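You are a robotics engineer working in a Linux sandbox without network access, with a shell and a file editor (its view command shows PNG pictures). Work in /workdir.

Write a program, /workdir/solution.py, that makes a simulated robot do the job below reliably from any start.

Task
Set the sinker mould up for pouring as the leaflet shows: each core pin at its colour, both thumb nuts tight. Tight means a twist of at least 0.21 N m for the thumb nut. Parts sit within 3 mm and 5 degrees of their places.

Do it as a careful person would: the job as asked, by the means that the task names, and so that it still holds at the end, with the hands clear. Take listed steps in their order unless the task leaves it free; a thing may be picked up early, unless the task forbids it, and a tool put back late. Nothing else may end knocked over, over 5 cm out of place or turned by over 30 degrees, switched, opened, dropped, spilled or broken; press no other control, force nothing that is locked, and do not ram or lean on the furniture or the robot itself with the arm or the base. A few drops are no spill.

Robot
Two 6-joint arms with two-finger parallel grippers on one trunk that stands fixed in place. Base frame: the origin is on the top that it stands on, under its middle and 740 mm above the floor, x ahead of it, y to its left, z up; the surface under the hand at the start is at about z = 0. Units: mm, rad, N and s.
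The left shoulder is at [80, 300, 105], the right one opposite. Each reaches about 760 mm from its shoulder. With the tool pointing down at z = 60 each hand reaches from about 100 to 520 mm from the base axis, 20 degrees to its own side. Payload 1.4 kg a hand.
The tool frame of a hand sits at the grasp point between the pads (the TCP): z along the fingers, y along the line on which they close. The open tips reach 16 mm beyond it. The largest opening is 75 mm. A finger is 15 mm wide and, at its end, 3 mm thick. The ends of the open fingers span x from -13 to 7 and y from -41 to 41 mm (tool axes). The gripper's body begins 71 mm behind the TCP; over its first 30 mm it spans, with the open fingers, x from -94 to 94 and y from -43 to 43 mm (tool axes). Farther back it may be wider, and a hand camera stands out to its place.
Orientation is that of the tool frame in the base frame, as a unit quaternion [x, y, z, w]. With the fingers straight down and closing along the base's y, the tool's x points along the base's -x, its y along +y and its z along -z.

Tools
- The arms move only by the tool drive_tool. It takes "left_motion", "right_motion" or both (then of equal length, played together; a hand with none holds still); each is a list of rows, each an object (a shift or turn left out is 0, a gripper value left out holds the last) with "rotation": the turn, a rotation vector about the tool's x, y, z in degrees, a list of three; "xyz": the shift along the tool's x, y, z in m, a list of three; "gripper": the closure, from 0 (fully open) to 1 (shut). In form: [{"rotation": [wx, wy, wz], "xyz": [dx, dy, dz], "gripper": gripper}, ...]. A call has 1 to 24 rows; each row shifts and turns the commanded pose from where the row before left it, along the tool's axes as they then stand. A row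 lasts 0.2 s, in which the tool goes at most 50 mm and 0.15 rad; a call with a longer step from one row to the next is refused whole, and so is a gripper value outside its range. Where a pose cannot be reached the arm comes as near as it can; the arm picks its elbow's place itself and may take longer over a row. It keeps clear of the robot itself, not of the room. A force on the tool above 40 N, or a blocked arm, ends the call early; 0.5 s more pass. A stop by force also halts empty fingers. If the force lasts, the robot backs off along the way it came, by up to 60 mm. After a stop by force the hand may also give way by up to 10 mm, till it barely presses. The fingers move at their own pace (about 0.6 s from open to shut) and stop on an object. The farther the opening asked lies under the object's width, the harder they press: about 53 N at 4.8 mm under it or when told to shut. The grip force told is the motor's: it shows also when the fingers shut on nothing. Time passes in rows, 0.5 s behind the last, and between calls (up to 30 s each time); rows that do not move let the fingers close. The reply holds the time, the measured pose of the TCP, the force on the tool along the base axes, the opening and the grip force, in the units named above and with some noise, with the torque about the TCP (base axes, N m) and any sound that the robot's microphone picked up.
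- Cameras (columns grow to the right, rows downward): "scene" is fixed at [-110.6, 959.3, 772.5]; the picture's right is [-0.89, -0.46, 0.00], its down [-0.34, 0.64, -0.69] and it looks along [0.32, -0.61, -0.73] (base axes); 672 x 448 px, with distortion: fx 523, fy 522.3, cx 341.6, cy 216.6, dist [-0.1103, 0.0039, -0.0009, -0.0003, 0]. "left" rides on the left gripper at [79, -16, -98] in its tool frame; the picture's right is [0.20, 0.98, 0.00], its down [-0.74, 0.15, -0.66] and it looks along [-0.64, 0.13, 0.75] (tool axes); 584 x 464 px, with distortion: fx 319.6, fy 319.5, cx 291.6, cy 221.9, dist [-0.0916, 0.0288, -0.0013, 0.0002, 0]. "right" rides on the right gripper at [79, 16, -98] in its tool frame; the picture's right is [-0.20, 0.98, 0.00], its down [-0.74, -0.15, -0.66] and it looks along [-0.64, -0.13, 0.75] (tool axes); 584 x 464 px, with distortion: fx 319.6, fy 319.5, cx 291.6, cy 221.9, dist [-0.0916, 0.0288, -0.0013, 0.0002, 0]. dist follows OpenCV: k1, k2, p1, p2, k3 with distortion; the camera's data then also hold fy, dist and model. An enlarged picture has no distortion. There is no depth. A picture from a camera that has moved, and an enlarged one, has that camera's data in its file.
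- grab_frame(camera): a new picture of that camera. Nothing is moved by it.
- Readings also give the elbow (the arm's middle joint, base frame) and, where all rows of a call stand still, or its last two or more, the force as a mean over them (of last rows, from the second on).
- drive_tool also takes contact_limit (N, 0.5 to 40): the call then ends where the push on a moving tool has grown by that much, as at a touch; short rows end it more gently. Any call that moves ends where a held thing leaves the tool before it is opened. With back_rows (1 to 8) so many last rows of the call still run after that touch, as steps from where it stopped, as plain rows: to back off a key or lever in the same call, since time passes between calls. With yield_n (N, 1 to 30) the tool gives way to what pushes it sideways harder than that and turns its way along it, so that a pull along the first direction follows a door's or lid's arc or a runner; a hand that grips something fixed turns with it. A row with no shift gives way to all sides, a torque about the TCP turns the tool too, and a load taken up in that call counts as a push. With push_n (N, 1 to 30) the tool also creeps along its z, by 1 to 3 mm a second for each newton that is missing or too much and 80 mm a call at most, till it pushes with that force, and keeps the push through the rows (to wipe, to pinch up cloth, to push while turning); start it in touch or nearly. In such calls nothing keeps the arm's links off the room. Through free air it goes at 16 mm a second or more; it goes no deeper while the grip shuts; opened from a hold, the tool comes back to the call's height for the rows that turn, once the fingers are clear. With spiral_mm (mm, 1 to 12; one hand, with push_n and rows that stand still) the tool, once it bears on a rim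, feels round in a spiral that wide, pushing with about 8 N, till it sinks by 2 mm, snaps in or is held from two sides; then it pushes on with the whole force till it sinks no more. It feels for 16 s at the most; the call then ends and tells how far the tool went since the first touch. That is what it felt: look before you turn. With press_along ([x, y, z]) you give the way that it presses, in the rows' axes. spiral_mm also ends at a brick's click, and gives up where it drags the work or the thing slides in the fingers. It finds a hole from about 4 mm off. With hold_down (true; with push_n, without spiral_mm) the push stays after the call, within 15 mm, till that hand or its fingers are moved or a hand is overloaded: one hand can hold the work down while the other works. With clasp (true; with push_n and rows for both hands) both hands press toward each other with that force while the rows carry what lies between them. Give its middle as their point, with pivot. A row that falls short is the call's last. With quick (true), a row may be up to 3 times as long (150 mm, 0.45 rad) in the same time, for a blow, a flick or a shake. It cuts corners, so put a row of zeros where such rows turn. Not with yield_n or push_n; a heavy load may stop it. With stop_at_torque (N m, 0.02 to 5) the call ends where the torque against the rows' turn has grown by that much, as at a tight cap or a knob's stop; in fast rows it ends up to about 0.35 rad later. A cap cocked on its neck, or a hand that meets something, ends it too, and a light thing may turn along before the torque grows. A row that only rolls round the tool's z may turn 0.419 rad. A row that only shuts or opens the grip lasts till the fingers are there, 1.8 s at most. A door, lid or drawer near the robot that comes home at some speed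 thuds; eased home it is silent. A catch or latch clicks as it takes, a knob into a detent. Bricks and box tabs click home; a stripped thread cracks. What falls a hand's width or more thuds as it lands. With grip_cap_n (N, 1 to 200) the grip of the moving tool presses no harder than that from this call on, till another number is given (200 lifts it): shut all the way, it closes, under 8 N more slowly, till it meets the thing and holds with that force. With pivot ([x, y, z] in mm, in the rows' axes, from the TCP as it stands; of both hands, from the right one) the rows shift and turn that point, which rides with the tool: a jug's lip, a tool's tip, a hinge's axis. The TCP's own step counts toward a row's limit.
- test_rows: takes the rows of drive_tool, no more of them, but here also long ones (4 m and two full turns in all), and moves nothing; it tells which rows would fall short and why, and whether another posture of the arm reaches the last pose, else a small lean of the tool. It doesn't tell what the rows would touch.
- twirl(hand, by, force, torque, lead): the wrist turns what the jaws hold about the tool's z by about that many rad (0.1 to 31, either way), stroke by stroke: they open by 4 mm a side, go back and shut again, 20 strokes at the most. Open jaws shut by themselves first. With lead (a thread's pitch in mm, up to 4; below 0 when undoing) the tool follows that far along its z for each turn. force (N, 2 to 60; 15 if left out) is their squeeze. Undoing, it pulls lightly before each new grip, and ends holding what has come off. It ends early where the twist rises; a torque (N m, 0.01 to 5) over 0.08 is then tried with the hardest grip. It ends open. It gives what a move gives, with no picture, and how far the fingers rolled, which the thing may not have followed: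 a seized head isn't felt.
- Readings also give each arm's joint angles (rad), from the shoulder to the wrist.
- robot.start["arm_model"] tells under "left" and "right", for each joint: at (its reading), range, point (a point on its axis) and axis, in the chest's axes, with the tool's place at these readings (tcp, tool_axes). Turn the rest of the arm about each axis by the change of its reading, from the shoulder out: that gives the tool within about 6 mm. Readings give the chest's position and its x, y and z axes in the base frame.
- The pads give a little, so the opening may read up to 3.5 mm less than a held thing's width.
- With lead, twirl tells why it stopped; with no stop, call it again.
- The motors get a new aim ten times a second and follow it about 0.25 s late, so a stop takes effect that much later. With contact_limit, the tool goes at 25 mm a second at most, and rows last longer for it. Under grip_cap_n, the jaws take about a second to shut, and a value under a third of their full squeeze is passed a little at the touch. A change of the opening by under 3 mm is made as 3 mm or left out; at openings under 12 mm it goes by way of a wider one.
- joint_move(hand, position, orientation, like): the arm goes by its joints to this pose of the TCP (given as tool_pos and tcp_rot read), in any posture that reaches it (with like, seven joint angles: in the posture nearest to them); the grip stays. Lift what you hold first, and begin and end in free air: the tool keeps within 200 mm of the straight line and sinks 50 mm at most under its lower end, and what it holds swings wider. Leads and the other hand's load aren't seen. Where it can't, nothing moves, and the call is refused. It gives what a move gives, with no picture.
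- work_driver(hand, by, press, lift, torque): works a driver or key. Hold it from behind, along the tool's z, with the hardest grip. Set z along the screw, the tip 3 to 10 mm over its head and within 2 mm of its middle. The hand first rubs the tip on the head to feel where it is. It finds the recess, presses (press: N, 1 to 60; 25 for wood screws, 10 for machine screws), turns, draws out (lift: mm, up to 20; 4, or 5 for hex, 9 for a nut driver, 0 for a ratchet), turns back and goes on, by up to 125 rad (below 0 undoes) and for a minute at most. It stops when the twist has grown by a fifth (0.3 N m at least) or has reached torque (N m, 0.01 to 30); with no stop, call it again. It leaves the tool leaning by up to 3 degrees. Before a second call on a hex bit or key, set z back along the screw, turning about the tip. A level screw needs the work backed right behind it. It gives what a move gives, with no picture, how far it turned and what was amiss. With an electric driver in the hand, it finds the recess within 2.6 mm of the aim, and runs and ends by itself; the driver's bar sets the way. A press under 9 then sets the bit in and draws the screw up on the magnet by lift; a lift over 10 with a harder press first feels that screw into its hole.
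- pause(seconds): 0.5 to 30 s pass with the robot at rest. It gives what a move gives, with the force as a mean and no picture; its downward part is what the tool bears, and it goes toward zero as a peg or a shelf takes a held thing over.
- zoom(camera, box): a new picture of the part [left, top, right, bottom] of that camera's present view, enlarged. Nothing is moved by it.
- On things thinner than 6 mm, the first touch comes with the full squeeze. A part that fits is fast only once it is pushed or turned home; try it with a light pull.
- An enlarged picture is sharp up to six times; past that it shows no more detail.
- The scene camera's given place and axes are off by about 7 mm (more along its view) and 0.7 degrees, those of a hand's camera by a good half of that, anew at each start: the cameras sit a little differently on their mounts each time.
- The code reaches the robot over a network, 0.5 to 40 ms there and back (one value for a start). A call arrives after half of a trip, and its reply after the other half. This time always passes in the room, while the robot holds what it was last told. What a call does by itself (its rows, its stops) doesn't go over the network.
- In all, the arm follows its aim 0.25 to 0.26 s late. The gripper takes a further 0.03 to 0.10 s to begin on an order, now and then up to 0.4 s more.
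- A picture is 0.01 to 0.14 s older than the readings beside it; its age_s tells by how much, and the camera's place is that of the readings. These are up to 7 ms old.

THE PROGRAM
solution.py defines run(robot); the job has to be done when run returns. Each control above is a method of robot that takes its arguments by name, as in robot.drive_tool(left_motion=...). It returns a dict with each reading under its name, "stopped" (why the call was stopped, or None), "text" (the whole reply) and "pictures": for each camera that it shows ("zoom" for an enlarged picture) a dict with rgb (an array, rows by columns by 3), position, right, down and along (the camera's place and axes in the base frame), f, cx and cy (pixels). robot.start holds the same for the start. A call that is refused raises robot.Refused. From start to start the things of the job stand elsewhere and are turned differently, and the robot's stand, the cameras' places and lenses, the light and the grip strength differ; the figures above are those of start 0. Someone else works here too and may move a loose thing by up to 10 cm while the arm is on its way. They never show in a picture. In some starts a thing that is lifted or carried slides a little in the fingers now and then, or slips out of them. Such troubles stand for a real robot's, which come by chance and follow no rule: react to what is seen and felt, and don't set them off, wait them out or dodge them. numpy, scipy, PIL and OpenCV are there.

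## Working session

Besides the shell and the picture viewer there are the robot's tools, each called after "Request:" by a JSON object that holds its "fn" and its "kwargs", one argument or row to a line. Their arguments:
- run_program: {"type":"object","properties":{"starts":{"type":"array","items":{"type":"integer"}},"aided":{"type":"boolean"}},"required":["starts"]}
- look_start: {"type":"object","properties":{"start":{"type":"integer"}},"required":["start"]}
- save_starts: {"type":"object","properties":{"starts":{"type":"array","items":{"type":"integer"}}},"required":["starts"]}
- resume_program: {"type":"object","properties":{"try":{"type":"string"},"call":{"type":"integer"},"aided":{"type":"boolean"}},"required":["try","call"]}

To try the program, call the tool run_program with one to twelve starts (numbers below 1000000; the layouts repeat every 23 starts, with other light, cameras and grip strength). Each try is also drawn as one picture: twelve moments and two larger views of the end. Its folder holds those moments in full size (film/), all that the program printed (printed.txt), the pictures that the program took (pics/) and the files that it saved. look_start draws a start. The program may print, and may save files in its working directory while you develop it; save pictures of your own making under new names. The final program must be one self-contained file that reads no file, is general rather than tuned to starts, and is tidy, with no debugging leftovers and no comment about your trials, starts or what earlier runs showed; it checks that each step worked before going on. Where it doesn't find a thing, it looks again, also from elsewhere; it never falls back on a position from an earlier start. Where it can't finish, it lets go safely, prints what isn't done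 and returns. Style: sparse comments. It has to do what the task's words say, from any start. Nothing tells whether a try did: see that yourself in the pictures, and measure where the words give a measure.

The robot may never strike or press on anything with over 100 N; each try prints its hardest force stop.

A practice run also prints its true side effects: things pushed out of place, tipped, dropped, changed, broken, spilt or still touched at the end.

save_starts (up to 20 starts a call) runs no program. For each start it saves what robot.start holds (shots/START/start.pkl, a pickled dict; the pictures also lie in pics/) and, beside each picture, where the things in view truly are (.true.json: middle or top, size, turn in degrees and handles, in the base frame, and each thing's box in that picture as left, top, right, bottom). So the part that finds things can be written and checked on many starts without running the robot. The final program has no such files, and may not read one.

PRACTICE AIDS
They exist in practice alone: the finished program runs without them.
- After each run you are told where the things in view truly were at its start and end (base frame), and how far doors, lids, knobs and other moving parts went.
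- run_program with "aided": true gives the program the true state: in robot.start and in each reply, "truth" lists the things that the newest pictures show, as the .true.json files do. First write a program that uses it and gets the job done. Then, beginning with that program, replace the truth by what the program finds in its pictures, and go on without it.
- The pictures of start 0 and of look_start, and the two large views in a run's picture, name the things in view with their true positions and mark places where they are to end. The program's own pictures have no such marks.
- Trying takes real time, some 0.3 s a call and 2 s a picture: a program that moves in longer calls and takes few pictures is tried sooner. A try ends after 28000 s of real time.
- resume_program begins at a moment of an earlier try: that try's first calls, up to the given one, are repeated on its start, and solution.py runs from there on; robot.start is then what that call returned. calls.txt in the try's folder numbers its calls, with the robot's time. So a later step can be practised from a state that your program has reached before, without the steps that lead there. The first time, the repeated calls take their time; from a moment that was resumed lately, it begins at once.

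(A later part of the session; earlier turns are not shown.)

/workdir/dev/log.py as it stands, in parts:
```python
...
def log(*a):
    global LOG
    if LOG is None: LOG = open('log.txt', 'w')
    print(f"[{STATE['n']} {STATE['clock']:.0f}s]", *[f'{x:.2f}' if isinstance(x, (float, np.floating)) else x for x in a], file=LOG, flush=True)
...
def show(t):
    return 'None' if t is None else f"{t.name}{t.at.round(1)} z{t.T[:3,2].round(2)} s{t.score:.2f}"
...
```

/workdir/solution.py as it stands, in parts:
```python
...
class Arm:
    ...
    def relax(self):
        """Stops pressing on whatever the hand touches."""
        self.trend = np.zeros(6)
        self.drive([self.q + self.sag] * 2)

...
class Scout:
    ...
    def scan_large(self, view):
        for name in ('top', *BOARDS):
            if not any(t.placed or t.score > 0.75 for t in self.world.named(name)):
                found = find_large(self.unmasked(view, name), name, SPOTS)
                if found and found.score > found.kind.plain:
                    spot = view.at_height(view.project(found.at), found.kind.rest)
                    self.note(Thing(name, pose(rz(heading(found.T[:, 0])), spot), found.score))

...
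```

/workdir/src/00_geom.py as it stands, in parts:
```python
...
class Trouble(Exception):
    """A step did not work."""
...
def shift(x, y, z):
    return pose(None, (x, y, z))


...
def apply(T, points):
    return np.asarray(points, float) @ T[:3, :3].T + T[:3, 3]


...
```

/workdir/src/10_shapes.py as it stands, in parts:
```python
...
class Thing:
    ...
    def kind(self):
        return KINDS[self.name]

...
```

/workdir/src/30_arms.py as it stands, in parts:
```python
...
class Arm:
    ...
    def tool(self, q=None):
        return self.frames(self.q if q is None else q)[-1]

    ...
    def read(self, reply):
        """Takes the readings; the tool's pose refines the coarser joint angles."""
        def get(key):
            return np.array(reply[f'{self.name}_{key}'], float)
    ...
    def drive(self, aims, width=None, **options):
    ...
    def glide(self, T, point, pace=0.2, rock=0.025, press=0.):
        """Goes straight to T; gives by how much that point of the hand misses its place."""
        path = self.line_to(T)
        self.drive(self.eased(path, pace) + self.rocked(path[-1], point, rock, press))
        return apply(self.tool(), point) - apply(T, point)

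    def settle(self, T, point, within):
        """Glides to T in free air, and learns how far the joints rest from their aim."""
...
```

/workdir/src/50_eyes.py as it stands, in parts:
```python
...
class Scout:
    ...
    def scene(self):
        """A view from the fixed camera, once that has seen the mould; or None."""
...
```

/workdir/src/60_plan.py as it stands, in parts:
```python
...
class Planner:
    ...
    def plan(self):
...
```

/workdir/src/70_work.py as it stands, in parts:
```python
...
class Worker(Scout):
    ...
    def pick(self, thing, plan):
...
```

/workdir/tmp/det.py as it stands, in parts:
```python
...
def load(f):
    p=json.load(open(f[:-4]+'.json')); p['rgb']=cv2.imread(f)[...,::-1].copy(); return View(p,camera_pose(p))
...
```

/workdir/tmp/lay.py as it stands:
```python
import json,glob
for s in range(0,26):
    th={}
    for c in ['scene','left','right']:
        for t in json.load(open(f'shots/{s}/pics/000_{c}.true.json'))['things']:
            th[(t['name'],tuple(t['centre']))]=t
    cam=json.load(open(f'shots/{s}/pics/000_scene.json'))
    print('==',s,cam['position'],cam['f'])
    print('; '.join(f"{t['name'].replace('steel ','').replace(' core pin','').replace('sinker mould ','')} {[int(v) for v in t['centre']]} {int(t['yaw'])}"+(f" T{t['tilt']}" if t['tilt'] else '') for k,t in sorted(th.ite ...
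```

```bash
cd /workdir; cat src/50_eyes.py src/60_plan.py
```

```text
# ---------------------------------------------------------------- looking

SPOTS = GRID[20:86:2, ::2].reshape(-1, 3)  # where parts are looked for
MOULD_SPAN = np.array([(x, y, z) for x in (-85, 0, 85) for y, z in ((-72, 8), (27, 26))], float)


class Eyes:
    def __init__(self, robot, rig):
        self.robot, self.rig = robot, rig
        self.lenses = robot.start['pictures']
        self.woods = {camera: [] for camera in self.lenses}
        for camera, picture in self.lenses.items():
            self.note_wood(self.view(camera, picture))

    def note_wood(self, view):
        uv = view.project(SPOTS[abs(SPOTS[:, 1]) < 550])
        uv = uv[view.shows(uv)]
        woods = self.woods[view.camera]
        if len(uv) > 60:
            shade = shades(sample(view.rgb, uv))
            woods.append(np.median(shade[shade[:, 1] < np.percentile(shade[:, 1], 15) + 0.12], 0))
        view.wood = np.median(woods, 0)

    def view(self, camera, picture):
        q = self.rig.arms[camera].q if camera in SIDES else None
        view = View(picture, self.rig.camera(camera, q), camera, q)
        if self.woods[camera]:
            view.wood = np.median(self.woods[camera], 0)
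        for arm in self.rig.arms.values():
            frames, own = arm.frames(arm.q), arm.name == camera
            for body in hand_bodies(arm.width, own):
                view.hide(apply(frames[-1], body), 1.5 if own else 12)
            for link, balls in LINK_BALLS.items():
                view.hide(apply(frames[link], balls[:, :3]), balls[0, 3])
        view.hide(POLE[:, :3], 25)
        return view

    def wide(self, camera):
        view = self.view(camera, self.robot.grab_frame(camera=camera)['pictures'][camera])
        self.note_wood(view)
        return view

    def finder(self, camera):
        """The camera's present field of view, without taking a picture."""
        return self.view(camera, self.lenses[camera])

    def zoom(self, finder, middle, times):
        size = np.ceil(finder.size / np.clip(times, 1.05, 6))
        corner = np.round(np.clip(middle - size / 2, 0, finder.size - size))
        reply = self.robot.zoom(camera=finder.camera, box=[int(v) for v in (*corner, *corner + size)])
        return self.view(finder.camera, reply['pictures']['zoom'])

    def close(self, camera, points, margin):
        """An enlarged view of these points and a margin round them."""
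        finder = self.finder(camera)
        uv, rim = finder.project(points), margin * finder.scale(points.mean(0))
        low, high = (np.clip(v, 0, finder.size) for v in (uv.min(0) - rim, uv.max(0) + rim))
        return self.zoom(finder, (low + high) / 2, (finder.size / (high - low + 1)).min())

    def tiles(self, wide, weights):
        """Enlarged views that cover the weighted spots, the likeliest first."""
        weights = weights * wide.sees(SPOTS)
        if not weights.any():
            return
        times = np.clip(1.8 / np.average(wide.scale(SPOTS), weights=weights), 1.5, 6)
        half, uv = wide.size / times / 2, wide.project(SPOTS)
        ticks = [np.linspace(h, s - h, int(np.ceil((times - 1) / step)) + 1)
                 for h, s, step in zip(half, wide.size, (0.85, 0.8))]
        tiles = [(weights[np.all(abs(uv - middle) < 0.85 * half, 1)].sum(), middle) for middle in product(*ticks)]
        for gain, middle in sorted(tiles, reverse=True):
            if gain > 0.015 * weights.sum():
                yield self.zoom(wide, np.array(middle), times)


def lookouts(arm):
    """Postures from which the hand's camera looks down on the table."""
    low, high = [-2., -0.8, 0.5, 0.7, 0.55, -1.95], [2., 0.9, 2.4, 1.48, 2.59, 1.95]
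    postures = np.random.default_rng(0).uniform(low, high, (8000, 6))
    postures[::2, 3] = high[3]
    return [q for q in postures if 110 < arm.tool(q)[2, 3] < 380
            and arm.camera(q)[2, :3] @ (0, -0.3, 0.95) < -0.68]


class Scout:
    """Moves the arms through free air, calibrates them and finds things."""

    def __init__(self, robot):
        self.robot = robot
        self.rig, self.world = Rig(robot), World()
        self.eyes = Eyes(robot, self.rig)
        self.arms = list(self.rig.arms.values())
        self.lookouts = {arm: lookouts(arm) for arm in self.arms}
        self.ready = []
        self.mould, self.mould_shape = None, open_mould

    def other(self, arm):
        return self.arms[arm is self.arms[0]]

    def room(self, arm, skip=(), slack=0.):
        return Room(self.world, arm, self.other(arm), skip, slack)

    def margin(self, arm):
        return 18 if arm in self.ready else 32

    def go(self, arm, q, width=None, slack=0.):
        path = route(self.room(arm, slack=slack), q, max(arm.width, width or 0), self.margin(arm))
        if path is None:
            raise Trouble('no clear way')
        if arm.drift > 200:
            arm.jump(raised(arm, arm.q, arm.tool()[2, 3] + 8))
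        arm.follow(path, 0.5 if arm.load else 0.75, width)
        if abs(arm.q - q).max() > 0.12:
            arm.drift = np.inf
            raise Trouble('the arm fell short')

    def go_to_best(self, arm, gain):
        """Goes to the lookout whose view gains most; tells whether there was one."""
        finder, room, rated = self.eyes.finder(arm.name), self.room(arm), []
        for q in self.lookouts[arm]:
            finder.T, finder.q = arm.camera(q), q
            way = abs(q - arm.q).max()
            rated.append((gain(finder) * (way > 0.15) / (1 + 0.12 * way), q))
        rated = sorted((r for r in rated if r[0] > 0), key=lambda r: -r[0])
        clear = (q for _, q in rated if room.at(q, arm.width) > self.margin(arm))
        for q in islice(clear, 5):
            with suppress(Trouble, self.robot.Refused):
                self.go(arm, q)
                return True
        return False

    def rest(self, arm):
        """Folds an arm up out of the way."""
        for swing in (-1., -0.5, 0., 0.2):
            q = np.r_[swing, FOLDED[1:]]
            if abs(arm.q - q).max() < 0.12:
                return
            if swing > 0 or self.room(arm).at(q, arm.width) > self.margin(arm):
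                with suppress(Trouble):
                    self.go(arm, q)
                    return

    def hide_things(self, view, things, margin=2.):
        view = view.copy()
        for thing in things:
            for box in thing.kind.solids:
                view.hide(apply(thing.T, hull(box)), margin)
        return view

    def see_mould(self, view):
        """The mould as it lies in this view; or None."""
        doubt = 2 * self.rig.doubt(view.camera, view.q, self.mould.at)
        reach, turn = 2.5 * np.sqrt(np.linalg.eigvalsh(doubt[:3, :3])[2]), 2 * np.sqrt(doubt[5, 5])
        view = self.hide_things(view, self.world.named(*set(PARTS) - {'top'}))
        seen = locate(view, 'mould', self.mould.T, doubt, max(reach, 4),
                      np.arange(-(turn // 0.025), turn / 0.025) * 0.025, self.mould_shape)
        return seen if seen.score > 0.55 else None

    def sight(self, view, seen):
        if seen:
            self.rig.sight(view, seen)
            self.mould.T = self.rig.mould

    def find_mould(self):
        cameras = ['scene']
        for y, arm in product((250, 50, 400, 150, 0), self.arms):
            for camera in cameras:
                found = find_large(self.eyes.wide(camera), 'mould', SPOTS)
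                if found and found.score > 0.47:
                    view = self.eyes.close(camera, apply(found.T, MOULD_SPAN), 50)
                    found = locate(view, 'mould', found.T, spread(20, 20, 0.05, 0.1), 10, (-0.03, 0, 0.03))
                    if found.score > 0.6:
                        self.mould = Thing('mould', found.T, placed=True)
                        self.world.things.append(self.mould)
                        self.sight(view, found)
                        return
            spots = SPOTS[norm(SPOTS - (280, y * arm.side, 0)) < 170]
            self.go_to_best(arm, lambda finder: finder.sees(spots).mean() ** 4)
            cameras = [arm.name, 'scene']
        raise Trouble('the mould is not to be seen')

    def calibrate(self, arm):
        """Looks at the mould from the postures that tell most about the arm's errors."""
        def gain(finder):
            if not finder.sees(apply(self.mould.T, MOULD_SPAN)).all() or any(
                    abs(finder.q - q).max() < 0.35 for q in visited):
                return 0
            blur = spread(0.3, 0.3, 0.002, 0.001) * (norm(finder.eye - self.mould.at) / 250) ** 4
            H, noise = self.rig.influence(arm.name, finder.q, self.mould.at)
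            return np.linalg.slogdet(np.eye(6) + np.linalg.solve(noise + blur, H @ self.rig.cov @ H.T))[1]

        visited = []
        for _ in range(16):
            if self.rig.count(arm.name) >= 7:
                self.ready.append(arm)
                return
            if not self.rig.count('scene') or not visited:
                self.map(self.scene())
            self.rest(self.other(arm))
            if not self.go_to_best(arm, gain):
                unknown = GRID[(self.world.height > 100) & (norm(GRID - self.mould.at) < 400)][::5]
                self.go_to_best(arm, lambda finder: finder.sees(unknown[unknown[:, 0] < 420]).sum())
            view = self.eyes.wide(arm.name)
            seen = self.see_mould(view)
            if seen and all(abs(arm.q - q).max() > 0.2 for q in visited):
                close = self.eyes.close(arm.name, apply(seen.T, MOULD_SPAN), 30)
                self.sight(close, self.see_mould(close))
                view.T = arm.camera()
            if self.rig.count(arm.name):
                self.map(view)
            visited.append(arm.q)
        raise Trouble(f'the {arm.name} hand does not see the mould')

    def scene(self):
        """A view from the fixed camera, once that has seen the mould; or None."""
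        if not self.rig.count('scene'):
            view = self.eyes.close('scene', apply(self.mould.T, MOULD_SPAN), 60)
            seen = self.see_mould(view)
            if not seen:
                return None
            self.sight(view, seen)
        return self.eyes.wide('scene')

    def unmasked(self, view, name):
        """The view without the large things that could be taken for a part."""
        view = self.hide_things(view, self.world.named(*{'top', 'stand'} - {name}))
        if name in ('top', *BOARDS):
            return self.hide_things(view, self.world.named(*{'mould', 'peg board'} - {name}), 0)
        view.hide(apply(self.mould.T, hull(self.mould.kind.solids[1])), 0)
        return view

    def examine(self, camera, guess, reach):
        """A close look at a loose part; gives it as seen, resting on what is under it."""
        name, kind = guess.name, guess.kind
        view = self.eyes.close(camera, apply(guess.T, np.vstack([hull(b) for b in kind.solids])), reach + 8)
        poses, turns, tilt = [guess.T], (0.,), 0.006
        if name in COLOURS:
            axis = unit(guess.T[:3, 2] * (1, 1, 0))
            poses, tilt = [lying(axis + slope * UP, guess.at) for slope in (-0.1, 0.03, 0.16)], 0.08
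        elif name == 'top':
            poses.append(guess.T @ pose(rz(np.pi)))
        if name == 'top' or not guess.upright:
            turns = np.arange(-0.12, 0.13, 0.02)
        seen = max((locate(view, name, T, spread(15, 6, tilt, 0.2), reach, turns) for T in poses),
                   key=lambda thing: thing.score)
        rest = kind.rest if seen.upright else kind.width / 2 + 15 * abs(seen.T[2, 2])
        drop = min((seen.at[2] - rest - z for z in self.world.levels(seen.at, guess)), key=abs)
        if abs(drop) < 2 + 8 / view.scale(seen.at) + 2 * np.sqrt(seen.cov[2, 2]) or seen.at[2] < rest:
            spot = view.at_height(view.project(seen.at), seen.at[2] - drop)
            seen = locate(view, name, pose(seen.T[:3, :3], spot), spread(5, 0.05, tilt, 0.05), 1)
        seen.score *= looks_right(view, name, seen.T)
        return seen

    def rivals(self, found):
        if found.name in BOARDS:
            return [t for t in self.world.named(*BOARDS) if norm(t.at - found.at) < 80]
        return [t for t in self.world.named(*PARTS)
                if norm((t.at - found.at)[:2]) < (22 if t.name == found.name else 14)]

    def note(self, found):
        """Takes a find for a loose thing, unless a better one is in its place."""
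        rivals = self.rivals(found)
        if found.score > found.kind.plain and not any(t.placed or t.score > found.score for t in rivals):
            self.world.things = [t for t in self.world.things if t not in rivals] + [found]
            for spare in self.world.loose(found.name)[found.kind.count + (found.name in ROUND):]:
                self.world.things.remove(spare)

    def map(self, view):
        """Notes the large things in a wide view, and the free room."""
        if view is None:
            return
        for name in ('top', *BOARDS):
            if not any(t.placed or t.score > 0.78 for t in self.world.named(name)):
                found = find_large(self.unmasked(view, name), name, SPOTS)
                if found and found.score > found.kind.plain:
                    spot = view.at_height(view.project(found.at), found.kind.rest)
                    self.note(Thing(name, pose(rz(heading(found.T[:, 0])), spot), found.score))
        self.world.carve(view)

    def scan(self, view):
        for found in sorted(find_small(self.unmasked(view, ''), SPOTS), key=lambda t: -t.score):
            known = any(t.placed or t.score > found.score - 0.1 for t in self.rivals(found))
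            supported = len(self.world.levels(found.at)) > 1 or on_table(view, found.name, found.T)
            if found.score > found.kind.plain and supported and view.steep(found.at) and not known:
                self.note(self.examine(view.camera, found, 5))

    def search(self, weights, enough, looks):
        """Looks the weighted spots over from one place after another till enough is found."""
        weights = weights.copy()
        for turn in range(looks):
            arm = self.ready[turn % len(self.ready)]
            self.rest(self.other(arm))
            if turn % 3 == 1:
                view = self.scene()
            else:
                likely = weights > 0.02 * weights.max()
                self.go_to_best(arm, lambda finder: weights[likely] @ finder.sees(SPOTS[likely]))
                view = self.eyes.wide(arm.name)
            if view:
                self.map(view)
                for tile in self.eyes.tiles(view, weights):
                    self.scan(tile)
                    if enough():
                        break
                self.world.carve(view)
                weights[view.sees(SPOTS)] *= 0.2
            if enough():
                return


# ---------------------------------------------------------------- choosing a grasp

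SPINS = np.arange(24) * np.pi / 12


@dataclass
class Plan:
    cost: float = np.inf
    arm: Arm = None
    pick: np.ndarray = None  # the tool's pose at the thing
    stop: np.ndarray = None  # where the thing is put down on its way, if it has to be


def holds(name):
    """The poses in the tool frame in which a kind of thing can be held."""
    kind = KINDS[name]
    tilts, turns = np.radians([0, -10, 10, -20, 20, -30, 30]), [0]
    if name in COLOURS:
        tilts = np.r_[tilts + np.pi / 2, tilts - np.pi / 2]
    elif name == 'dowel':
        tilts = np.r_[tilts, np.radians([-50, 50, -55, 55, -60, 60, -70, 70, 90])]
    elif name == 'top':
        turns = [0, np.pi]
    return [shift(0, 0, TIP - kind.bite) @ pose(DOWN @ ry(tilt) @ rz(turn)) @ shift(0, 0, -kind.hold)
            for tilt in tilts for turn in turns]


def alike(name, T):
    """The poses in which a thing looks as it does in T."""
    if name == 'top':
        return [T]
    ends = [T, T @ pose(rx(np.pi))] if name == 'dowel' and abs(T[2, 2]) < 0.5 else [T]
    return [end @ pose(rz(spin)) for end in ends for spin in SPINS]


def opening(name):
    return min(OPEN, KINDS[name].width + 18)


def above(arm, T, lift):
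    """Joint angles for the pose T lifted, leaning where the wrist must."""
    for share in (1, 0.5, 0):
        q = arm.joints(shift(0, 0, lift * share) @ T)
        if q is not None:
            return raised(arm, q, T[2, 3] + lift)
    raise Trouble('out of reach')


def strain(arm, tool):
    lean = angle(tool[:3, 2], -UP)
    q = arm.joints(tool) if lean < 1.1 and abs(tool[2, 1]) < 0.55 else None
    if q is None:
        return np.inf
    tight = np.maximum(0, 0.2 - np.minimum(q - JOINT_LOW, JOINT_HIGH - q)) @ (9, 9, 9, 3, 9, 9)
    wrist = apply(inv(arm.foot) @ tool, np.negative(HAND))
    return (5 * lean ** 2 + 2 * lean + tight + 4 * max(0, 1.1 - q[2]) + max(0, 150 - norm(wrist[:2])) / 40
            + 0.1 * abs(q[5]) + 0.1 * abs(q[5] - arm.q[5]))


def crowding(room, tool, width):
    cost = 0.
    for lift, wider, least, liked in ((0, 0, 0.2, 2), (1, 7, -9, 3), (10, 0, 2, 12), (45, 0, 4, 20)):
        gap = room.at(above(room.arm, tool, lift), width + wider)
        if gap < least:
            return np.inf
        cost += 2 * min(1, max(0, 1 - gap / liked))
    return cost


def best_tool(room, name, T, hold, width, limit=np.inf, shunned=()):
    """The cost and the pose of the best way to have the tool at a thing in T."""
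    def repeats(tool):
        return sum(norm(between(tool, bad) * np.repeat([1, 60], 3)) < 25 for bad in shunned)

    tools = [S @ inv(hold) for S in alike(name, T)]
    rated = [(strain(room.arm, tool), tool) for tool in tools if tool[2, 2] < -0.4]
    best = None
    for cost, tool in sorted(rated, key=lambda r: r[0]):
        if cost >= limit:
            break
        cost += crowding(room, tool, width) + 3 * repeats(tool)
        if cost < limit:
            limit, best = cost, tool
    return (np.inf, None) if best is None else (limit, best)


class Planner:
    """Chooses arm and grasp for taking a thing to its goal, by way of the table where it must."""

    def __init__(self, scout, thing, goal, slack, shunned):
        self.world, self.thing, self.name, self.shunned = scout.world, thing, thing.name, shunned
        self.ways = []
        for arm in scout.arms:
            room = scout.room(arm, [thing], slack)
            for hold in holds(self.name):
                fits = self.name != 'nut' or hold[2, 2] < -0.999
                cost = best_tool(room, self.name, goal, hold, thing.kind.width + 8)[0] if fits else np.inf
                cost += strain(arm, self.at_entry(room, goal, hold)) / 2 if cost < np.inf else 0
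                self.ways.append((room, hold, 0. if arm in scout.ready else 2., cost))
        self.halfway = (thing.at + goal[:3, 3]) / 2

    def at_entry(self, room, goal, hold):
        start = shift(0, 0, self.thing.kind.entry + 8) @ goal
        return min((T @ inv(hold) for T in alike(self.name, start)), key=lambda tool: strain(room.arm, tool))

    def direct(self, T, limit=np.inf):
        best = Plan(limit)
        for room, hold, toll, onward in sorted(self.ways, key=lambda way: way[3]):
            if toll + onward < best.cost:
                cost, tool = best_tool(room, self.name, T, hold, opening(self.name),
                                       best.cost - toll - onward, self.shunned)
                if tool is not None:
                    best = Plan(cost + toll + onward, room.arm, tool)
        return best

    def plan(self):
        best = self.direct(self.thing.T)
        if best.cost < 9:
            return best
        picks = [(*best_tool(room, self.name, self.thing.T, hold, opening(self.name), shunned=self.shunned),
                  room, hold, toll + 6) for room, hold, toll, _ in self.ways]
        picks = sorted((p for p in picks if p[0] + p[4] < best.cost), key=lambda p: p[0] + p[4])[:6]
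        found = 0
        for stop in free_places(self.world, self.ways[0][0], self.thing, self.halfway) if picks else ():
            onward = self.direct(stop, best.cost - picks[0][0] - picks[0][4])
            for cost, tool, room, hold, toll in picks if onward.arm else ():
                cost += toll + onward.cost + norm(stop[:3, 3] - self.halfway) / 150
                cost += best_tool(room, self.name, stop, hold, opening(self.name), best.cost - cost)[0]
                if cost < best.cost:
                    best = Plan(cost, room.arm, tool, stop)
            found += best.arm is not None
            if found > 120:
                break
        return best


def free_places(world, room, thing, near):
    """Poses on bare table where a thing can be put down, the nearest first."""
    roomy = ((ndimage.distance_transform_edt(world.bare & (world.height == 0), CELL) > 25)
             & (ndimage.distance_transform_edt(world.height < 100, CELL) > 60))
    spots = GRID[::3, ::3][roomy[::3, ::3]]
    balls = balls_of(thing.kind)
    for spot in spots[np.argsort(norm(spots - near))][:150]:
        if not thing.upright:
            places = [lying(rz(a)[:, 0], spot + UP * thing.kind.width / 2) for a in SPINS[::2]]
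        else:
            places = [pose(rz(a), spot + UP * thing.kind.rest) for a in SPINS[::2 if thing.name == 'top' else 24]]
        yield from (T for T in places if room.around(carry(T, balls)) > 15)
```

```bash
cd /workdir; cat src/70_work.py; cat dev/first.py dev/log.py dev/survey.py build.sh; cat tmp/off.py
```

```text
# ---------------------------------------------------------------- handling parts

class Worker(Scout):
    def __init__(self, robot):
        super().__init__(robot)
        self.shunned = []

    def look_for(self, name, near):
        """Searches round the place where a part was, then all over the table."""
        wanted = KINDS[name].count

        def enough():
            return sum(t.placed or t.score > 0.6 for t in self.world.named(name)) >= wanted
        if near is not None:
            self.search(np.exp(-(norm(SPOTS - near * (1, 1, 0)) / 130) ** 4), enough, 3)
        if not self.world.loose(name):
            self.search(self.work_area(), enough, 9)
        if not self.world.loose(name):
            raise Trouble(f'no {name} is to be seen')

    def work_area(self):
        return np.exp(-norm((SPOTS - apply(self.mould.T, (-50, -20, 0))) / (330, 380, 1)) ** 4)

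    def choose(self, thing, goal):
        for slack in SLACKS:
            plan = Planner(self, thing, goal, slack, self.shunned).plan()
            if plan.arm:
                return plan, slack
        thing.score *= 0.7
        raise Trouble(f'no way to take the {thing.name}')

    def approach(self, name, place):
        """Brings an open hand over a part of that kind and sees that it is there."""
        for _ in range(8):
            if not self.world.loose(name):
                self.look_for(name, None)
            thing = self.world.loose(name)[0]
            plan, slack = self.choose(thing, self.mould.T @ place)
            arm = plan.arm
            if arm not in self.ready:
                self.calibrate(arm)
                continue
            self.rest(self.other(arm))
            try:
                self.go(arm, above(arm, plan.pick, 45), opening(name), slack)
            except Trouble:
                self.shunned.append(plan.pick)
                raise
            seen = self.examine(arm.name, thing, 15)
            if seen.score < seen.kind.plain:
                self.world.things.remove(thing)
                self.look_for(name, thing.at)
                continue
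            thing.T, thing.score = seen.T, max(thing.score, seen.score)
            plan, _ = self.choose(thing, self.mould.T @ place)
            off = between(arm.tool(), plan.pick)
            if plan.arm is arm and norm(off[:2]) < 30 and norm(off[3:]) < 0.45:
                return thing, plan
        raise Trouble(f'the {name} does not keep still')

    def pick(self, thing, plan):
        arm, kind = plan.arm, thing.kind
        self.shunned.append(plan.pick)
        pinch = (0, 0, TIP - kind.bite)
        arm.glide(shift(0, 0, 20) @ plan.pick, 0.3)
        arm.settle(plan.pick, pinch, 1.5)
        arm.glide(shift(0, 0, 5) @ plan.pick, 0.15)
        arm.settle(plan.pick, pinch, 0.6)
        arm.glide(plan.pick, 0.1, press=0)
        if arm.tool()[2, 3] > plan.pick[2, 3] + 2.5:
            raise Trouble(f'the fingers do not get down to the {thing.name}')
        arm.grip(0, grip_cap_n=7)
        arm.grip(0, grip_cap_n=200)
        if not kind.width - 4 < arm.width < kind.width + 2:
            raise Trouble(f'the fingers missed the {thing.name}')
        arm.load, arm.hold = thing, pinched(thing, inv(arm.tool()) @ thing.T)
        self.see_load(arm, 0.5, 0.01)
        arm.follow([above(arm, arm.tool(), lift) for lift in (10, 25, 45)], 0.25)
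        self.shunned.pop()

    def see_load(self, arm, height, tilt):
        """Measures how the part sits in the fingers."""
        thing = arm.load
        T = arm.tool() @ arm.hold
        view = self.eyes.close(arm.name, apply(T, np.vstack([hull(b) for b in thing.kind.solids])), 10)
        tool = arm.tool()
        T = tool @ arm.hold
        ways = freedoms(tool @ shift(0, 0, TIP - thing.kind.bite), T[:3, 3]) * (3, 1, height, 0.008, tilt, 0.012)
        seen = locate(view, thing.name, T, ways @ ways.T, 4)
        if seen.score > 0.35:
            arm.hold = inv(tool) @ seen.T
        return seen

    def hover(self, arm, goal, lift):
        """Carries the load to over its goal; gives the goal turned as the hand holds it."""
        thing = arm.load
        for slack in SLACKS:
            _, tool = best_tool(self.room(arm, slack=slack), thing.name, shift(0, 0, 2) @ goal, arm.hold,
                                thing.kind.width + 8, shunned=self.shunned)
            if tool is not None:
                self.go(arm, above(arm, tool, lift + 15), slack=slack)
                arm.follow([above(arm, tool, lift - 2)], 0.25)
                return shift(0, 0, -2) @ tool @ arm.hold
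        raise Trouble(f'no way to set the {thing.name} down')

    def let_go(self, arm, lift):
        thing = arm.load
        thing.T = arm.tool() @ arm.hold
        arm.relax()
        arm.grip(thing.kind.width + 9)
        arm.load = None
        tool = arm.tool()
        arm.follow([above(arm, tool, z) for z in np.linspace(0, lift, 6)[1:]], 0.2)

    def lay_down(self, arm, place):
        thing = arm.load
        place = self.hover(arm, place, 15)
        tool = place @ inv(arm.hold)
        arm.glide(shift(0, 0, 4) @ tool, 0.15)
        arm.glide(tool, 0.05, press=2)
        self.let_go(arm, 45)
        thing.T = place

    def mould_here(self, arm):
        """The mould's pose by this arm's readings in its present posture."""
        if arm.load:
            arm.load.T = arm.tool() @ arm.hold
        view = self.eyes.wide(arm.name)
        seen = self.see_mould(view)
        return seen.T if seen else self.mould.T

    def insert(self, arm, place):
        """Lowers the load into its place; feels round a little where it catches."""
        kind = arm.load.kind
        place = inv(self.mould.T) @ self.hover(arm, self.mould.T @ place, kind.entry + 9)
        foot = (0, 0, 25 if arm.load.name in COLOURS else -kind.rest)
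        for ahead, aside in ((0, 0), (0, 0), (1, 0), (-1, 0), (0, 1), (0, -1), (2, 0), (-2, 0)):
            self.see_load(arm, 0.5, 0.01)
            tool = self.mould_here(arm) @ place @ inv(arm.hold)
            tool = shift(*tool[:2, :2] @ (ahead, aside), 0) @ tool
            for lift in (5, 2):
                arm.glide(shift(0, 0, kind.entry + lift) @ tool, 0.1)
                arm.settle(tool, apply(arm.hold, foot), 0.15 * lift)
            if arm.load.name == 'nut':
                arm.glide(shift(0, 0, kind.entry - 2) @ tool, 0.05, press=3)
                return tool
            inside = max(0, kind.entry - 6)
            arm.glide(shift(0, 0, inside) @ tool, 0.05, press=0)
            if arm.tool()[2, 3] < tool[2, 3] + inside + 3:
                arm.glide(tool, 0.1, press=3)
                return tool
            arm.glide(shift(0, 0, kind.entry + 8) @ tool, 0.1)
        raise Trouble(f'the {arm.load.name} does not go in')

    def read_marks(self):
        """The colours of the marks, in the order of the grooves."""
        spots = [apply(self.mould.T, frame(x - 6, x + 6, -71, -68, 8.4, 2)[:, :3]) for x in GROOVES]
        arm = self.ready[0]
        for _ in range(5):
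            view = self.hide_things(self.eyes.close(arm.name, np.vstack(spots), 40), self.world.named(*COLOURS))
            red, blue, _ = np.array([view.shade(points) for points in spots]).T
            order = list(np.argsort(blue))
            order[:2] = sorted(order[:2], key=lambda i: -red[i])
            if (all(view.sees(points).any() for points in spots) and red[order[0]] > red[order[1]] + 0.2
                    and blue[order[2]] > blue[order[1]] + 0.6 and blue[order[1]] < 0.1):
                return [COLOURS[order.index(i)] for i in range(3)]
            self.go_to_best(arm, lambda finder: finder.sees(np.vstack(spots)).all()
                            * unit(finder.eye - spots[1][0]) @ self.mould.T[:3, :3] @ (0, -0.4, 1))
        raise Trouble('the colour marks cannot be read')


def pinched(thing, hold):
    """A part's pose in the tool frame once the pads have centred and squared it."""
    R, pinch = hold[:3, :3], apply(hold, (0, 0, thing.kind.hold))
    if thing.name == 'top':
        R = rot(np.cross(R[:, 1], (0, np.sign(R[1, 1]), 0))) @ R
    else:
        R = rot(np.cross(R[:, 2], unit(R[:, 2] * (1, 0, 1)))) @ R
    return pose(R, pinch * (1, 0, 1)) @ shift(0, 0, -thing.kind.hold)


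def run(robot):
    job = Worker(Rec(robot))
    try:
        for arm in job.arms: job.rest(arm)
        job.find_mould(); log('mould', show(job.mould))
        v = job.scene()
        if v: job.scan_large(v)
        arm = job.arms[0]
        job.calibrate(arm)
        job.search(job.work_area(), lambda: all(sum(t.score > .6 for t in job.world.named(n)) >= KINDS[n].count for n in PARTS + BOARDS), 6)
        for t in job.world.things: log(show(t))
        marks = job.read_marks(); log(marks)
        steps = [('dowel', shift(*h, 26)) for h in HOLES] + [(c, lying((0, 1, 0), (x, -45.7, 26))) for c, x in zip(marks, GROOVES)] + [('top', shift(0, 0, 34))] + [('spacer', shift(*h, 47)) for h in STUDS] + [('nut', shift(*h, 59.5)) for h in STUDS]
        for name, place in steps:
            log('=====', name)
            for _ in range(3):
                thing, plan = job.approach(name, place); arm = plan.arm
                job.pick(thing, plan)
                if plan.stop is None: break
                job.lay_down(arm, plan.stop)
            tool = job.insert(arm, place)
            job.see_load(arm, .5, .01)
            if name == 'nut':
                for k in range(5):
                    r = arm.call('twirl', hand=arm.name, by=25, force=15, torque=0.35, lead=1.25)
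                    log(r['text'][:400].replace('\n', ' | '), between(tool, arm.tool()) * DEG)
                    job.eyes.close(arm.name, apply(job.mould.T @ place, [(0, 0, 0)]), 35)
                    if arm.tool()[2, 3] < tool[2, 3] + 1.5: break
            job.let_go(arm, 45)
            thing.T = job.mould.T @ place; thing.placed = True
            if name == 'top': job.mould_shape = shut_mould
            job.mould_here(arm); job.eyes.close(arm.name, apply(thing.T, np.vstack([hull(b) for b in thing.kind.solids])), 15)
    except Exception: log(traceback.format_exc())
    dump(job)


# ================================================================ development only
import pickle, time, traceback, functools
np.set_printoptions(precision=2, suppress=True, linewidth=200)
LOG = None; T0 = time.time(); CALLS = []; PICS = []; TRUTH = {}; STATE = {'clock': 0, 'n': 0}
def log(*a):
    global LOG
    if LOG is None: LOG = open('log.txt', 'w')
    print(f"[{STATE['n']} {STATE['clock']:.0f}s]", *[f'{x:.2f}' if isinstance(x, (float, np.floating)) else x for x in a], file=LOG, flush=True)
class Rec:
    def __init__(s, robot): s.r = robot; s.start = robot.start; s.Refused = robot.Refused
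    def __getattr__(s, name):
        def f(**k):
            STATE['n'] += 1
            try: r = getattr(s.r, name)(**k)
            except s.Refused as e:
                log('REFUSED', name, str(e)[:300]); raise
            STATE['clock'] = r.get('clock', STATE['clock']); STATE['last'] = r
            if r.get('stopped'): log('STOPPED', name, r['stopped'])
            CALLS.append((STATE['n'], name, k, {a: b for a, b in r.items() if a != 'pictures'}))
            return r
        return f
_take = Eyes.view
def take(self, camera, picture):
    v = _take(self, camera, picture); v.n = STATE['n']
    if picture is self.lenses[camera]: return v
    PICS.append(dict(n=v.n, camera=camera, T=v.T.copy(), wood=v.wood, q={a.name: a.q.copy() for a in self.rig.arms.values()},
                     width={a.name: a.width for a in self.rig.arms.values()}, errors=self.rig.errors.copy()))
    return v
Eyes.view = take
def show(t):
    return 'None' if t is None else f"{t.name}{t.at.round(1)} z{t.T[:3,2].round(2)} s{t.score:.2f}"
def after(cls, name, fn):
    old = getattr(cls, name)
    def new(self, *a, **k):
        try: r = old(self, *a, **k)
        except Trouble as e:
            log('TROUBLE in', name, e); raise
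        fn(self, r, *a, **k); return r
    setattr(cls, name, new)
after(Scout, 'see_mould', lambda s, r, v: log('see_mould', v.camera, *(('None',) if r is None else (r.score, between(s.mould.T, r.T) * np.repeat([1, 57.3], 3)))))
after(Scout, 'go', lambda s, r, arm, q, *a, **k: log('go', arm.name, arm.tool()[:3, 3].round(), arm.q, 'err', between(arm.tool(q), arm.tool())[:3].round(1)))
def dump(job):
    h = np.clip(job.world.height, 0, 300) / 300 * 255
    im = cv2.resize(cv2.applyColorMap(h.astype(np.uint8), cv2.COLORMAP_TURBO), None, fx=4, fy=4, interpolation=cv2.INTER_NEAREST)
    for t in job.world.things:
        for b in t.kind.solids:
            P = (apply(t.T, hull(b))[:, :2] - GRID[0, 0, :2] + 5) * .4
            cv2.polylines(im, [cv2.convexHull(P[:, ::-1].astype(np.int32))], True, (255, 255, 255), 1)
    cv2.imwrite('map.png', im[::-1, ::-1])
    pickle.dump(dict(calls=CALLS, pics=PICS, things=[(t.name, t.T, t.score, t.placed) for t in job.world.things], height=job.world.height, bare=job.world.bare,
                     errors=job.rig.errors, cov=job.rig.cov, first=job.rig.first, sightings=job.rig.sightings), open('log.pkl', 'wb'))
    log('real', time.time() - T0, 'cpu', time.process_time())
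DEG = np.repeat([1, 57.3], 3)
after(Scout, 'examine', lambda s, r, c, g, reach: log('examine', c, show(g), '->', show(r)))
after(Worker, 'choose', lambda s, r, t, g: log('plan', t.name, r[0].arm.name, r[0].cost, 'slack', r[1], 'z', r[0].pick[:3, 2], 'q', r[0].arm.joints(r[0].pick), 'stop', None if r[0].stop is None else r[0].stop[:2, 3]))
after(Worker, 'see_load', lambda s, r, arm, *a: log('load', r.score, 'w', arm.width, arm.hold[:3, 3], arm.hold[:3, 2].round(3).tolist()))
after(Arm, 'glide', lambda s, r, T, *a, **k: log('  glide z', T[2, 3], 'miss', r, k.get('press', ''), 'F', STATE['last'][s.name + '_wrist_force']))
def run(robot):
    job = Scout(Rec(robot))
    try:
        for arm in job.arms: job.rest(arm)
        job.find_mould(); log('mould', show(job.mould))
        v = job.scene()
        if v: job.world.carve(v)
        arm = job.arms[0]
        job.calibrate(arm); log('err', job.rig.errors[:18] * np.repeat([57.3, 57.3, 1, 57.3, 1, 57.3], 3), '\n sd', np.sqrt(np.diag(job.rig.cov))[:18] * np.repeat([57.3, 57.3, 1, 57.3, 1, 57.3], 3))
        w = np.exp(-norm((SPOTS - job.mould.at - (0, 50, 0)) / (330, 380, 1)) ** 4)
        job.search(w, lambda: False, 5)
        for t in job.world.things: log(show(t))
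    except Exception: log(traceback.format_exc())
    dump(job)
#!/bin/bash
# build.sh [dev tails...]
cat src/*.py > solution.py
if [ $# -gt 0 ]; then cat dev/log.py >> solution.py; for t in "$@"; do cat dev/$t.py >> solution.py; done; fi
python -m pyflakes solution.py 2>/dev/null | head; python -c "import ast;ast.parse(open('solution.py').read())"
import glob,json,pickle,sys,time
for f in sorted(glob.glob('/workdir/src/*.py')): exec(compile(open(f).read(),f,'exec'))
np.set_printoptions(precision=2,suppress=True,linewidth=190)
def pic(f):
    p=json.load(open(f[:-4]+'.json')); p['rgb']=cv2.imread(f)[...,::-1].copy(); return p
class Run:
    def __init__(s,d):
        s.d=d; s.L=pickle.load(open(d+'/log.pkl','rb')); s.pics={p['n']:p for p in s.L['pics']}
        fs=sorted(f for f in glob.glob(d+'/pics/*.png') if '/000_' not in f); fs.sort(key=lambda f:int(f.split('/')[-1].split('_')[0]))
        s.files=dict(zip(sorted(s.pics),fs))
        first=next(c[3] for c in s.L['calls'] if 'left_tool_pos' in c[3])
        class R: start=dict(first,pictures={c:pic(f'{d}/pics/000_{c}.png') for c in('scene','left','right')}); Refused=KeyError
        if 'start' in s.L: R.start.update(s.L['start'])
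        s.robot=R(); s.rig=Rig(s.robot); s.eyes=Eyes(s.robot,s.rig); s.rig.errors[:]=s.L['errors']; s.rig.first=s.L['first']; s.rig.cov=s.L['cov']
        s.things=[Thing(n,T,sc,None,p) for n,T,sc,p in s.L['things']]
    def view(s,n):
        p=s.pics[n]; s.rig.errors[:]=p['errors']
        for k,a in s.rig.arms.items(): a.q=p['q'][k]; a.width=p['width'][k]
        if p['camera'] in SIDES:
            a=s.rig.arms[p['camera']]; a.mount=inv(a.tool())@p['T']@inv(nudge(a.error[12:]))
        v=s.eyes.view(p['camera'],pic(s.files[n])); v.wood=p['wood']; v.n=n; return v
    def seeing(s,P,least=0):
        out=[]
        for n,p in s.pics.items():
            j=json.load(open(s.files[n][:-4]+'.json')); c=apply(inv(p['T']),P); uv=c[:2]/c[2]*j['f']+[j['cx'],j['cy']]
            if c[2]>0 and 60<uv[0]<520 and 60<uv[1]<400 and j['f']/c[2]>least: out.append((n,round(j['f']/c[2],1)))
        return out
def draw(v,shape,T,col=(0,255,0),im=None):
    im=v.rgb.copy() if im is None else im
    _,uv,_=v.trace(shape,T)
    for p,sh in zip(uv,v.shows(uv)):
        if abs(p).max()<5000: cv2.circle(im,tuple((p*8).round().astype(int)),8,col if sh else (255,0,255),-1,cv2.LINE_AA,3)
    return im
def save(ims,cols=3,sc=1,f='/workdir/tmp/m.png'):
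    ims=[cv2.resize(i,None,fx=sc,fy=sc,interpolation=cv2.INTER_AREA) for i in ims]
    h=max(i.shape[0] for i in ims); w=max(i.shape[1] for i in ims); M=np.zeros((-(-len(ims)//cols)*h,min(cols,len(ims))*w,3),np.uint8)
    for k,i in enumerate(ims): M[k//cols*h:k//cols*h+i.shape[0],k%cols*w:k%cols*w+i.shape[1]]=i
    cv2.imwrite(f,M[...,::-1])
def joint_log(r,name='left'):
    a=r.rig.arms[name]; T=None; out=[]
    for n,c,k,rep in r.L['calls']:
        if c=='joint_move' and k['hand']==name: T=pose(Rotation.from_quat(k['orientation']).as_matrix(),k['position']); Ts=[T]
        elif c=='drive_tool' and name+'_motion' in k and T is not None:
            Ts=[]
            for w in k[name+'_motion']: T=T@pose(rot(np.radians(w['rotation'])),np.array(w['xyz'])*1000); Ts.append(T)
        else: continue
        a.read(rep); out.append((n,np.array([solve_joints(a.side,inv(a.foot)@t) for t in Ts]),a.q.copy(),rep))
    return out
```

View /workdir/start0/pics/000_scene.png

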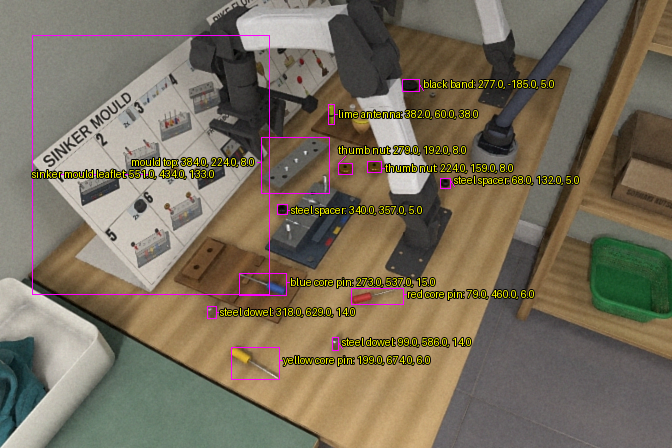

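```bash
cd /workdir; python - <<'E'
import re
s=open('src/70_work.py').read()
s=s.replace('''        arm.glide(shift(0, 0, 20) @ plan.pick, 0.3)
        arm.settle(plan.pick, pinch, 1.5)
        arm.glide(shift(0, 0, 5) @ plan.pick, 0.15)
        arm.settle(plan.pick, pinch, 0.6)
        arm.glide(plan.pick, 0.1, press=0)
        if arm.tool()[2, 3] > plan.pick[2, 3] + 2.5:
''','''        arm.settle(shift(0, 0, 16) @ plan.pick, pinch, 1.)
        if arm.glide(plan.pick, pinch, 0.1)[2] > 2.5:
''')
s=s.replace('''        arm.relax()
''','''        arm.drive([arm.q + arm.sag] * 2)
''')
s=s.replace('''        arm.glide(shift(0, 0, 4) @ tool, 0.15)
        arm.glide(tool, 0.05, press=2)
''','''        arm.settle(shift(0, 0, 5) @ tool, arm.hold[:3, 3], 1.5)
        arm.glide(tool, arm.hold[:3, 3], 0.05, 0.015, 1.5)
''')
a=s.index('            for lift in (5, 2):'); b=s.index("        raise Trouble(f'the {arm.load.name} does not go in')")
s=s[:a]+'''            point = apply(arm.hold, foot)
            arm.settle(shift(0, 0, kind.entry + 4) @ tool, point, 0.5)
            if arm.load.name == 'nut':
                arm.glide(shift(0, 0, kind.entry - 2) @ tool, point, 0.05, press=3)
                return tool
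            inside = max(0, kind.entry - 5)
            if arm.glide(shift(0, 0, inside) @ tool, point, 0.05)[2] < 2.5:
                arm.glide(tool, point, 0.08, 0.015, press=3)
                return tool
            arm.glide(shift(0, 0, kind.entry + 8) @ tool, point, 0.1)
'''+s[b:]
open('src/70_work.py','w').write(s)
s=open('dev/first.py').read()
s=s.replace('''        v = job.scene()
        if v: job.scan_large(v)
''','')
s=s.replace("        for t in job.world.things: log(show(t))\n","        job.world.surveyed = True\n        for t in job.world.things: log(show(t))\n")
open('dev/first.py','w').write(s)
s=open('dev/log.py').read()
s=s.replace("k.get('press', '')","a[1:], k.get('press', '')")
open('dev/log.py','w').write(s)
E
./build.sh first; python tmp/lay.py 2>/dev/null | head -30 | cut -c1-250
```

```text
== 0 [-110.6, 959.3, 772.5] 523.0
blue [273, 537, 15] -87; mould top [384, 224, 8] 81; red [79, 460, 6] 133; leaflet [551, 434, 133] -88; dowel [99, 586, 14] -172; dowel [318, 629, 14] -160; spacer [68, 132, 5] 43; spacer [340, 357, 5] 159; thumb nut [224, 159, 8] -119; thumb nut [27
== 1 [-130.5, 301.0, 1086.6] 470.0
blue [276, 449, 15] -92; mould top [391, 138, 8] -108; pin board [323, 447, 10] -92; red [274, 405, 14] -92; leaflet [566, 265, 133] -90; dowel [117, 480, 14] -62; dowel [173, 259, 14] -174; spacer [156, 218, 5] 37; spacer [384, 307, 5] -158; thumb n
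== 2 [-199.3, 132.3, 1113.2] 553.6
blue [93, 502, 6] 14; mould top [398, 346, 8] -93; red [191, 453, 8] -146 T2; leaflet [573, 379, 133] -92; dowel [245, 620, 22] 94; dowel [278, 477, 5] 180 T90; spacer [383, 213, 5] 11; spacer [435, 156, 5] 113; thumb nut [225, 213, 8] -112; thumb nu
== 3 [34.6, -156.1, 1057.5] 535.5
blue [106, 0, 6] 178; mould top [335, 312, 8] -9; peg board [354, -290, 17] -90; pin board [357, 197, 10] -90; red [270, 80, 15] -5; dowel [394, 14, 14] -106; dowel [551, 277, 14] 30; spacer [452, 12, 5] -78; spacer [492, 69, 5] -160; thumb nut [410,
== 4 [-266.2, 735.9, 918.1] 498.7
blue [355, 634, 6] -81; mould top [398, 315, 8] 85; red [173, 576, 9] -118 T3; leaflet [581, 400, 133] -89; small ring [207, -170, 5] -90; dowel [201, 448, 14] 30; dowel [448, 646, 14] 53; spacer [123, 477, 5] 74; spacer [170, 311, 5] 98; thumb nut [
== 5 [-249.2, 870.6, 825.1] 525.4
blue [113, 559, 6] -106; mould top [396, 366, 8] 79; red [174, 430, 8] -121 T2; leaflet [564, 395, 133] -90; dowel [163, 499, 14] -103; dowel [385, 678, 14] -175; spacer [313, 130, 5] 51; spacer [400, 168, 5] 43; thumb nut [255, 194, 8] -115; thumb n
== 6 [-20.1, 993.0, 839.1] 552.5
blue [126, 612, 9] -92 T3; mould top [334, 383, 8] -79; peg board [254, 110, 17] -90; red [6, 451, 6] 94; leaflet [528, 416, 133] -92; dowel [250, 701, 14] -77; dowel [269, 585, 22] 63; spacer [99, 413, 5] 25; spacer [306, 181, 5] -86; thumb nut [183
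== 7 [-155.0, 1691.7, 1010.6] 563.7
blue [167, 578, 15] -103; mould top [399, 358, 8] -92; red [206, 387, 15] 172; leaflet [561, 385, 133] -93; dowel [140, 356, 14] -170; dowel [234, 538, 22] -68; spacer [288, 187, 5] -169; spacer [411, 209, 5] 175; thumb nut [130, 209, 8] -5; thumb nu
== 8 [-157.8, 407.1, 866.8] 502.0
blue [56, 105, 6] 84; mould top [426, -1, 8] -98; peg board [354, -290, 17] -90; pin board [357, 197, 10] -90; red [222, 76, 9] 87 T9; dowel [222, 0, 14] -125; spacer [132, -46, 5] 42; spacer [494, -124, 5] 115; thumb nut [196, -184, 8] 104; thumb nu
== 9 [-107.0, -523.2, 785.8] 563.7
blue [194, 359, 9] 27 T118; mould top [399, 134, 8] 66; pin board [307, 347, 10] -90; red [192, 260, 7] 115 T51; dowel [281, 468, 14] -148; dowel [421, 259, 14] 137; spacer [48, -74, 5] -141; spacer [431, -1, 5] -44; thumb nut [137, 84, 8] 129; thumb
== 10 [-131.5, -456.1, 768.1] 563.7
blue [210, 241, 14] 107; mould top [436, -42, 8] -77; peg board [354, -290, 17] -90; pin board [307, 190, 10] -96; red [179, 135, 8] -22 T2; dowel [225, 296, 14] 11; dowel [487, 189, 14] -22; spacer [240, 61, 5] -144; spacer [330, -125, 5] -82; thumb
== 11 [-514.3, 1028.9, 993.1] 563.7
blue [89, 615, 6] -10; mould top [408, 373, 8] -93; red [196, 499, 8] -74 T2; leaflet [567, 384, 133] -91; small ring [207, -170, 5] -90; dowel [174, 422, 14] 146; dowel [316, 390, 22] 45; spacer [401, 147, 5] 64; thumb nut [271, 169, 8] -31; thumb n
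== 12 [-349.2, 1013.6, 740.6] 550.6
blue [1, 520, 6] 11; mould top [331, 404, 8] -93; peg board [254, 110, 17] -90; red [160, 503, 10] -41 T12; leaflet [530, 426, 133] -91; dowel [211, 319, 22] -65; dowel [395, 472, 14] 171; spacer [246, 216, 5] 46; spacer [403, 541, 5] -83; thumb nut 
== 13 [-88.0, 816.1, 913.5] 441.8
blue [168, 565, 10] 101 T10; mould top [392, 387, 8] 66; peg board [304, 60, 17] -90; pin board [307, 547, 10] -90; red [231, 470, 7] 3 T90; leaflet [568, 376, 133] -90; dowel [155, 465, 14] 145; dowel [260, 603, 22] 25; spacer [422, 208, 5] -33; thu
== 14 [127.8, -518.2, 845.3] 563.7
blue [221, 166, 10] -57 T4; mould top [446, -60, 8] 70; peg board [354, -290, 17] -90; pin board [330, 193, 10] -90; red [150, 62, 6] 130; dowel [431, 309, 14] 77; dowel [473, 153, 14] 68; spacer [399, 80, 5] -20; spacer [487, -195, 5] 71; thumb nut 
```

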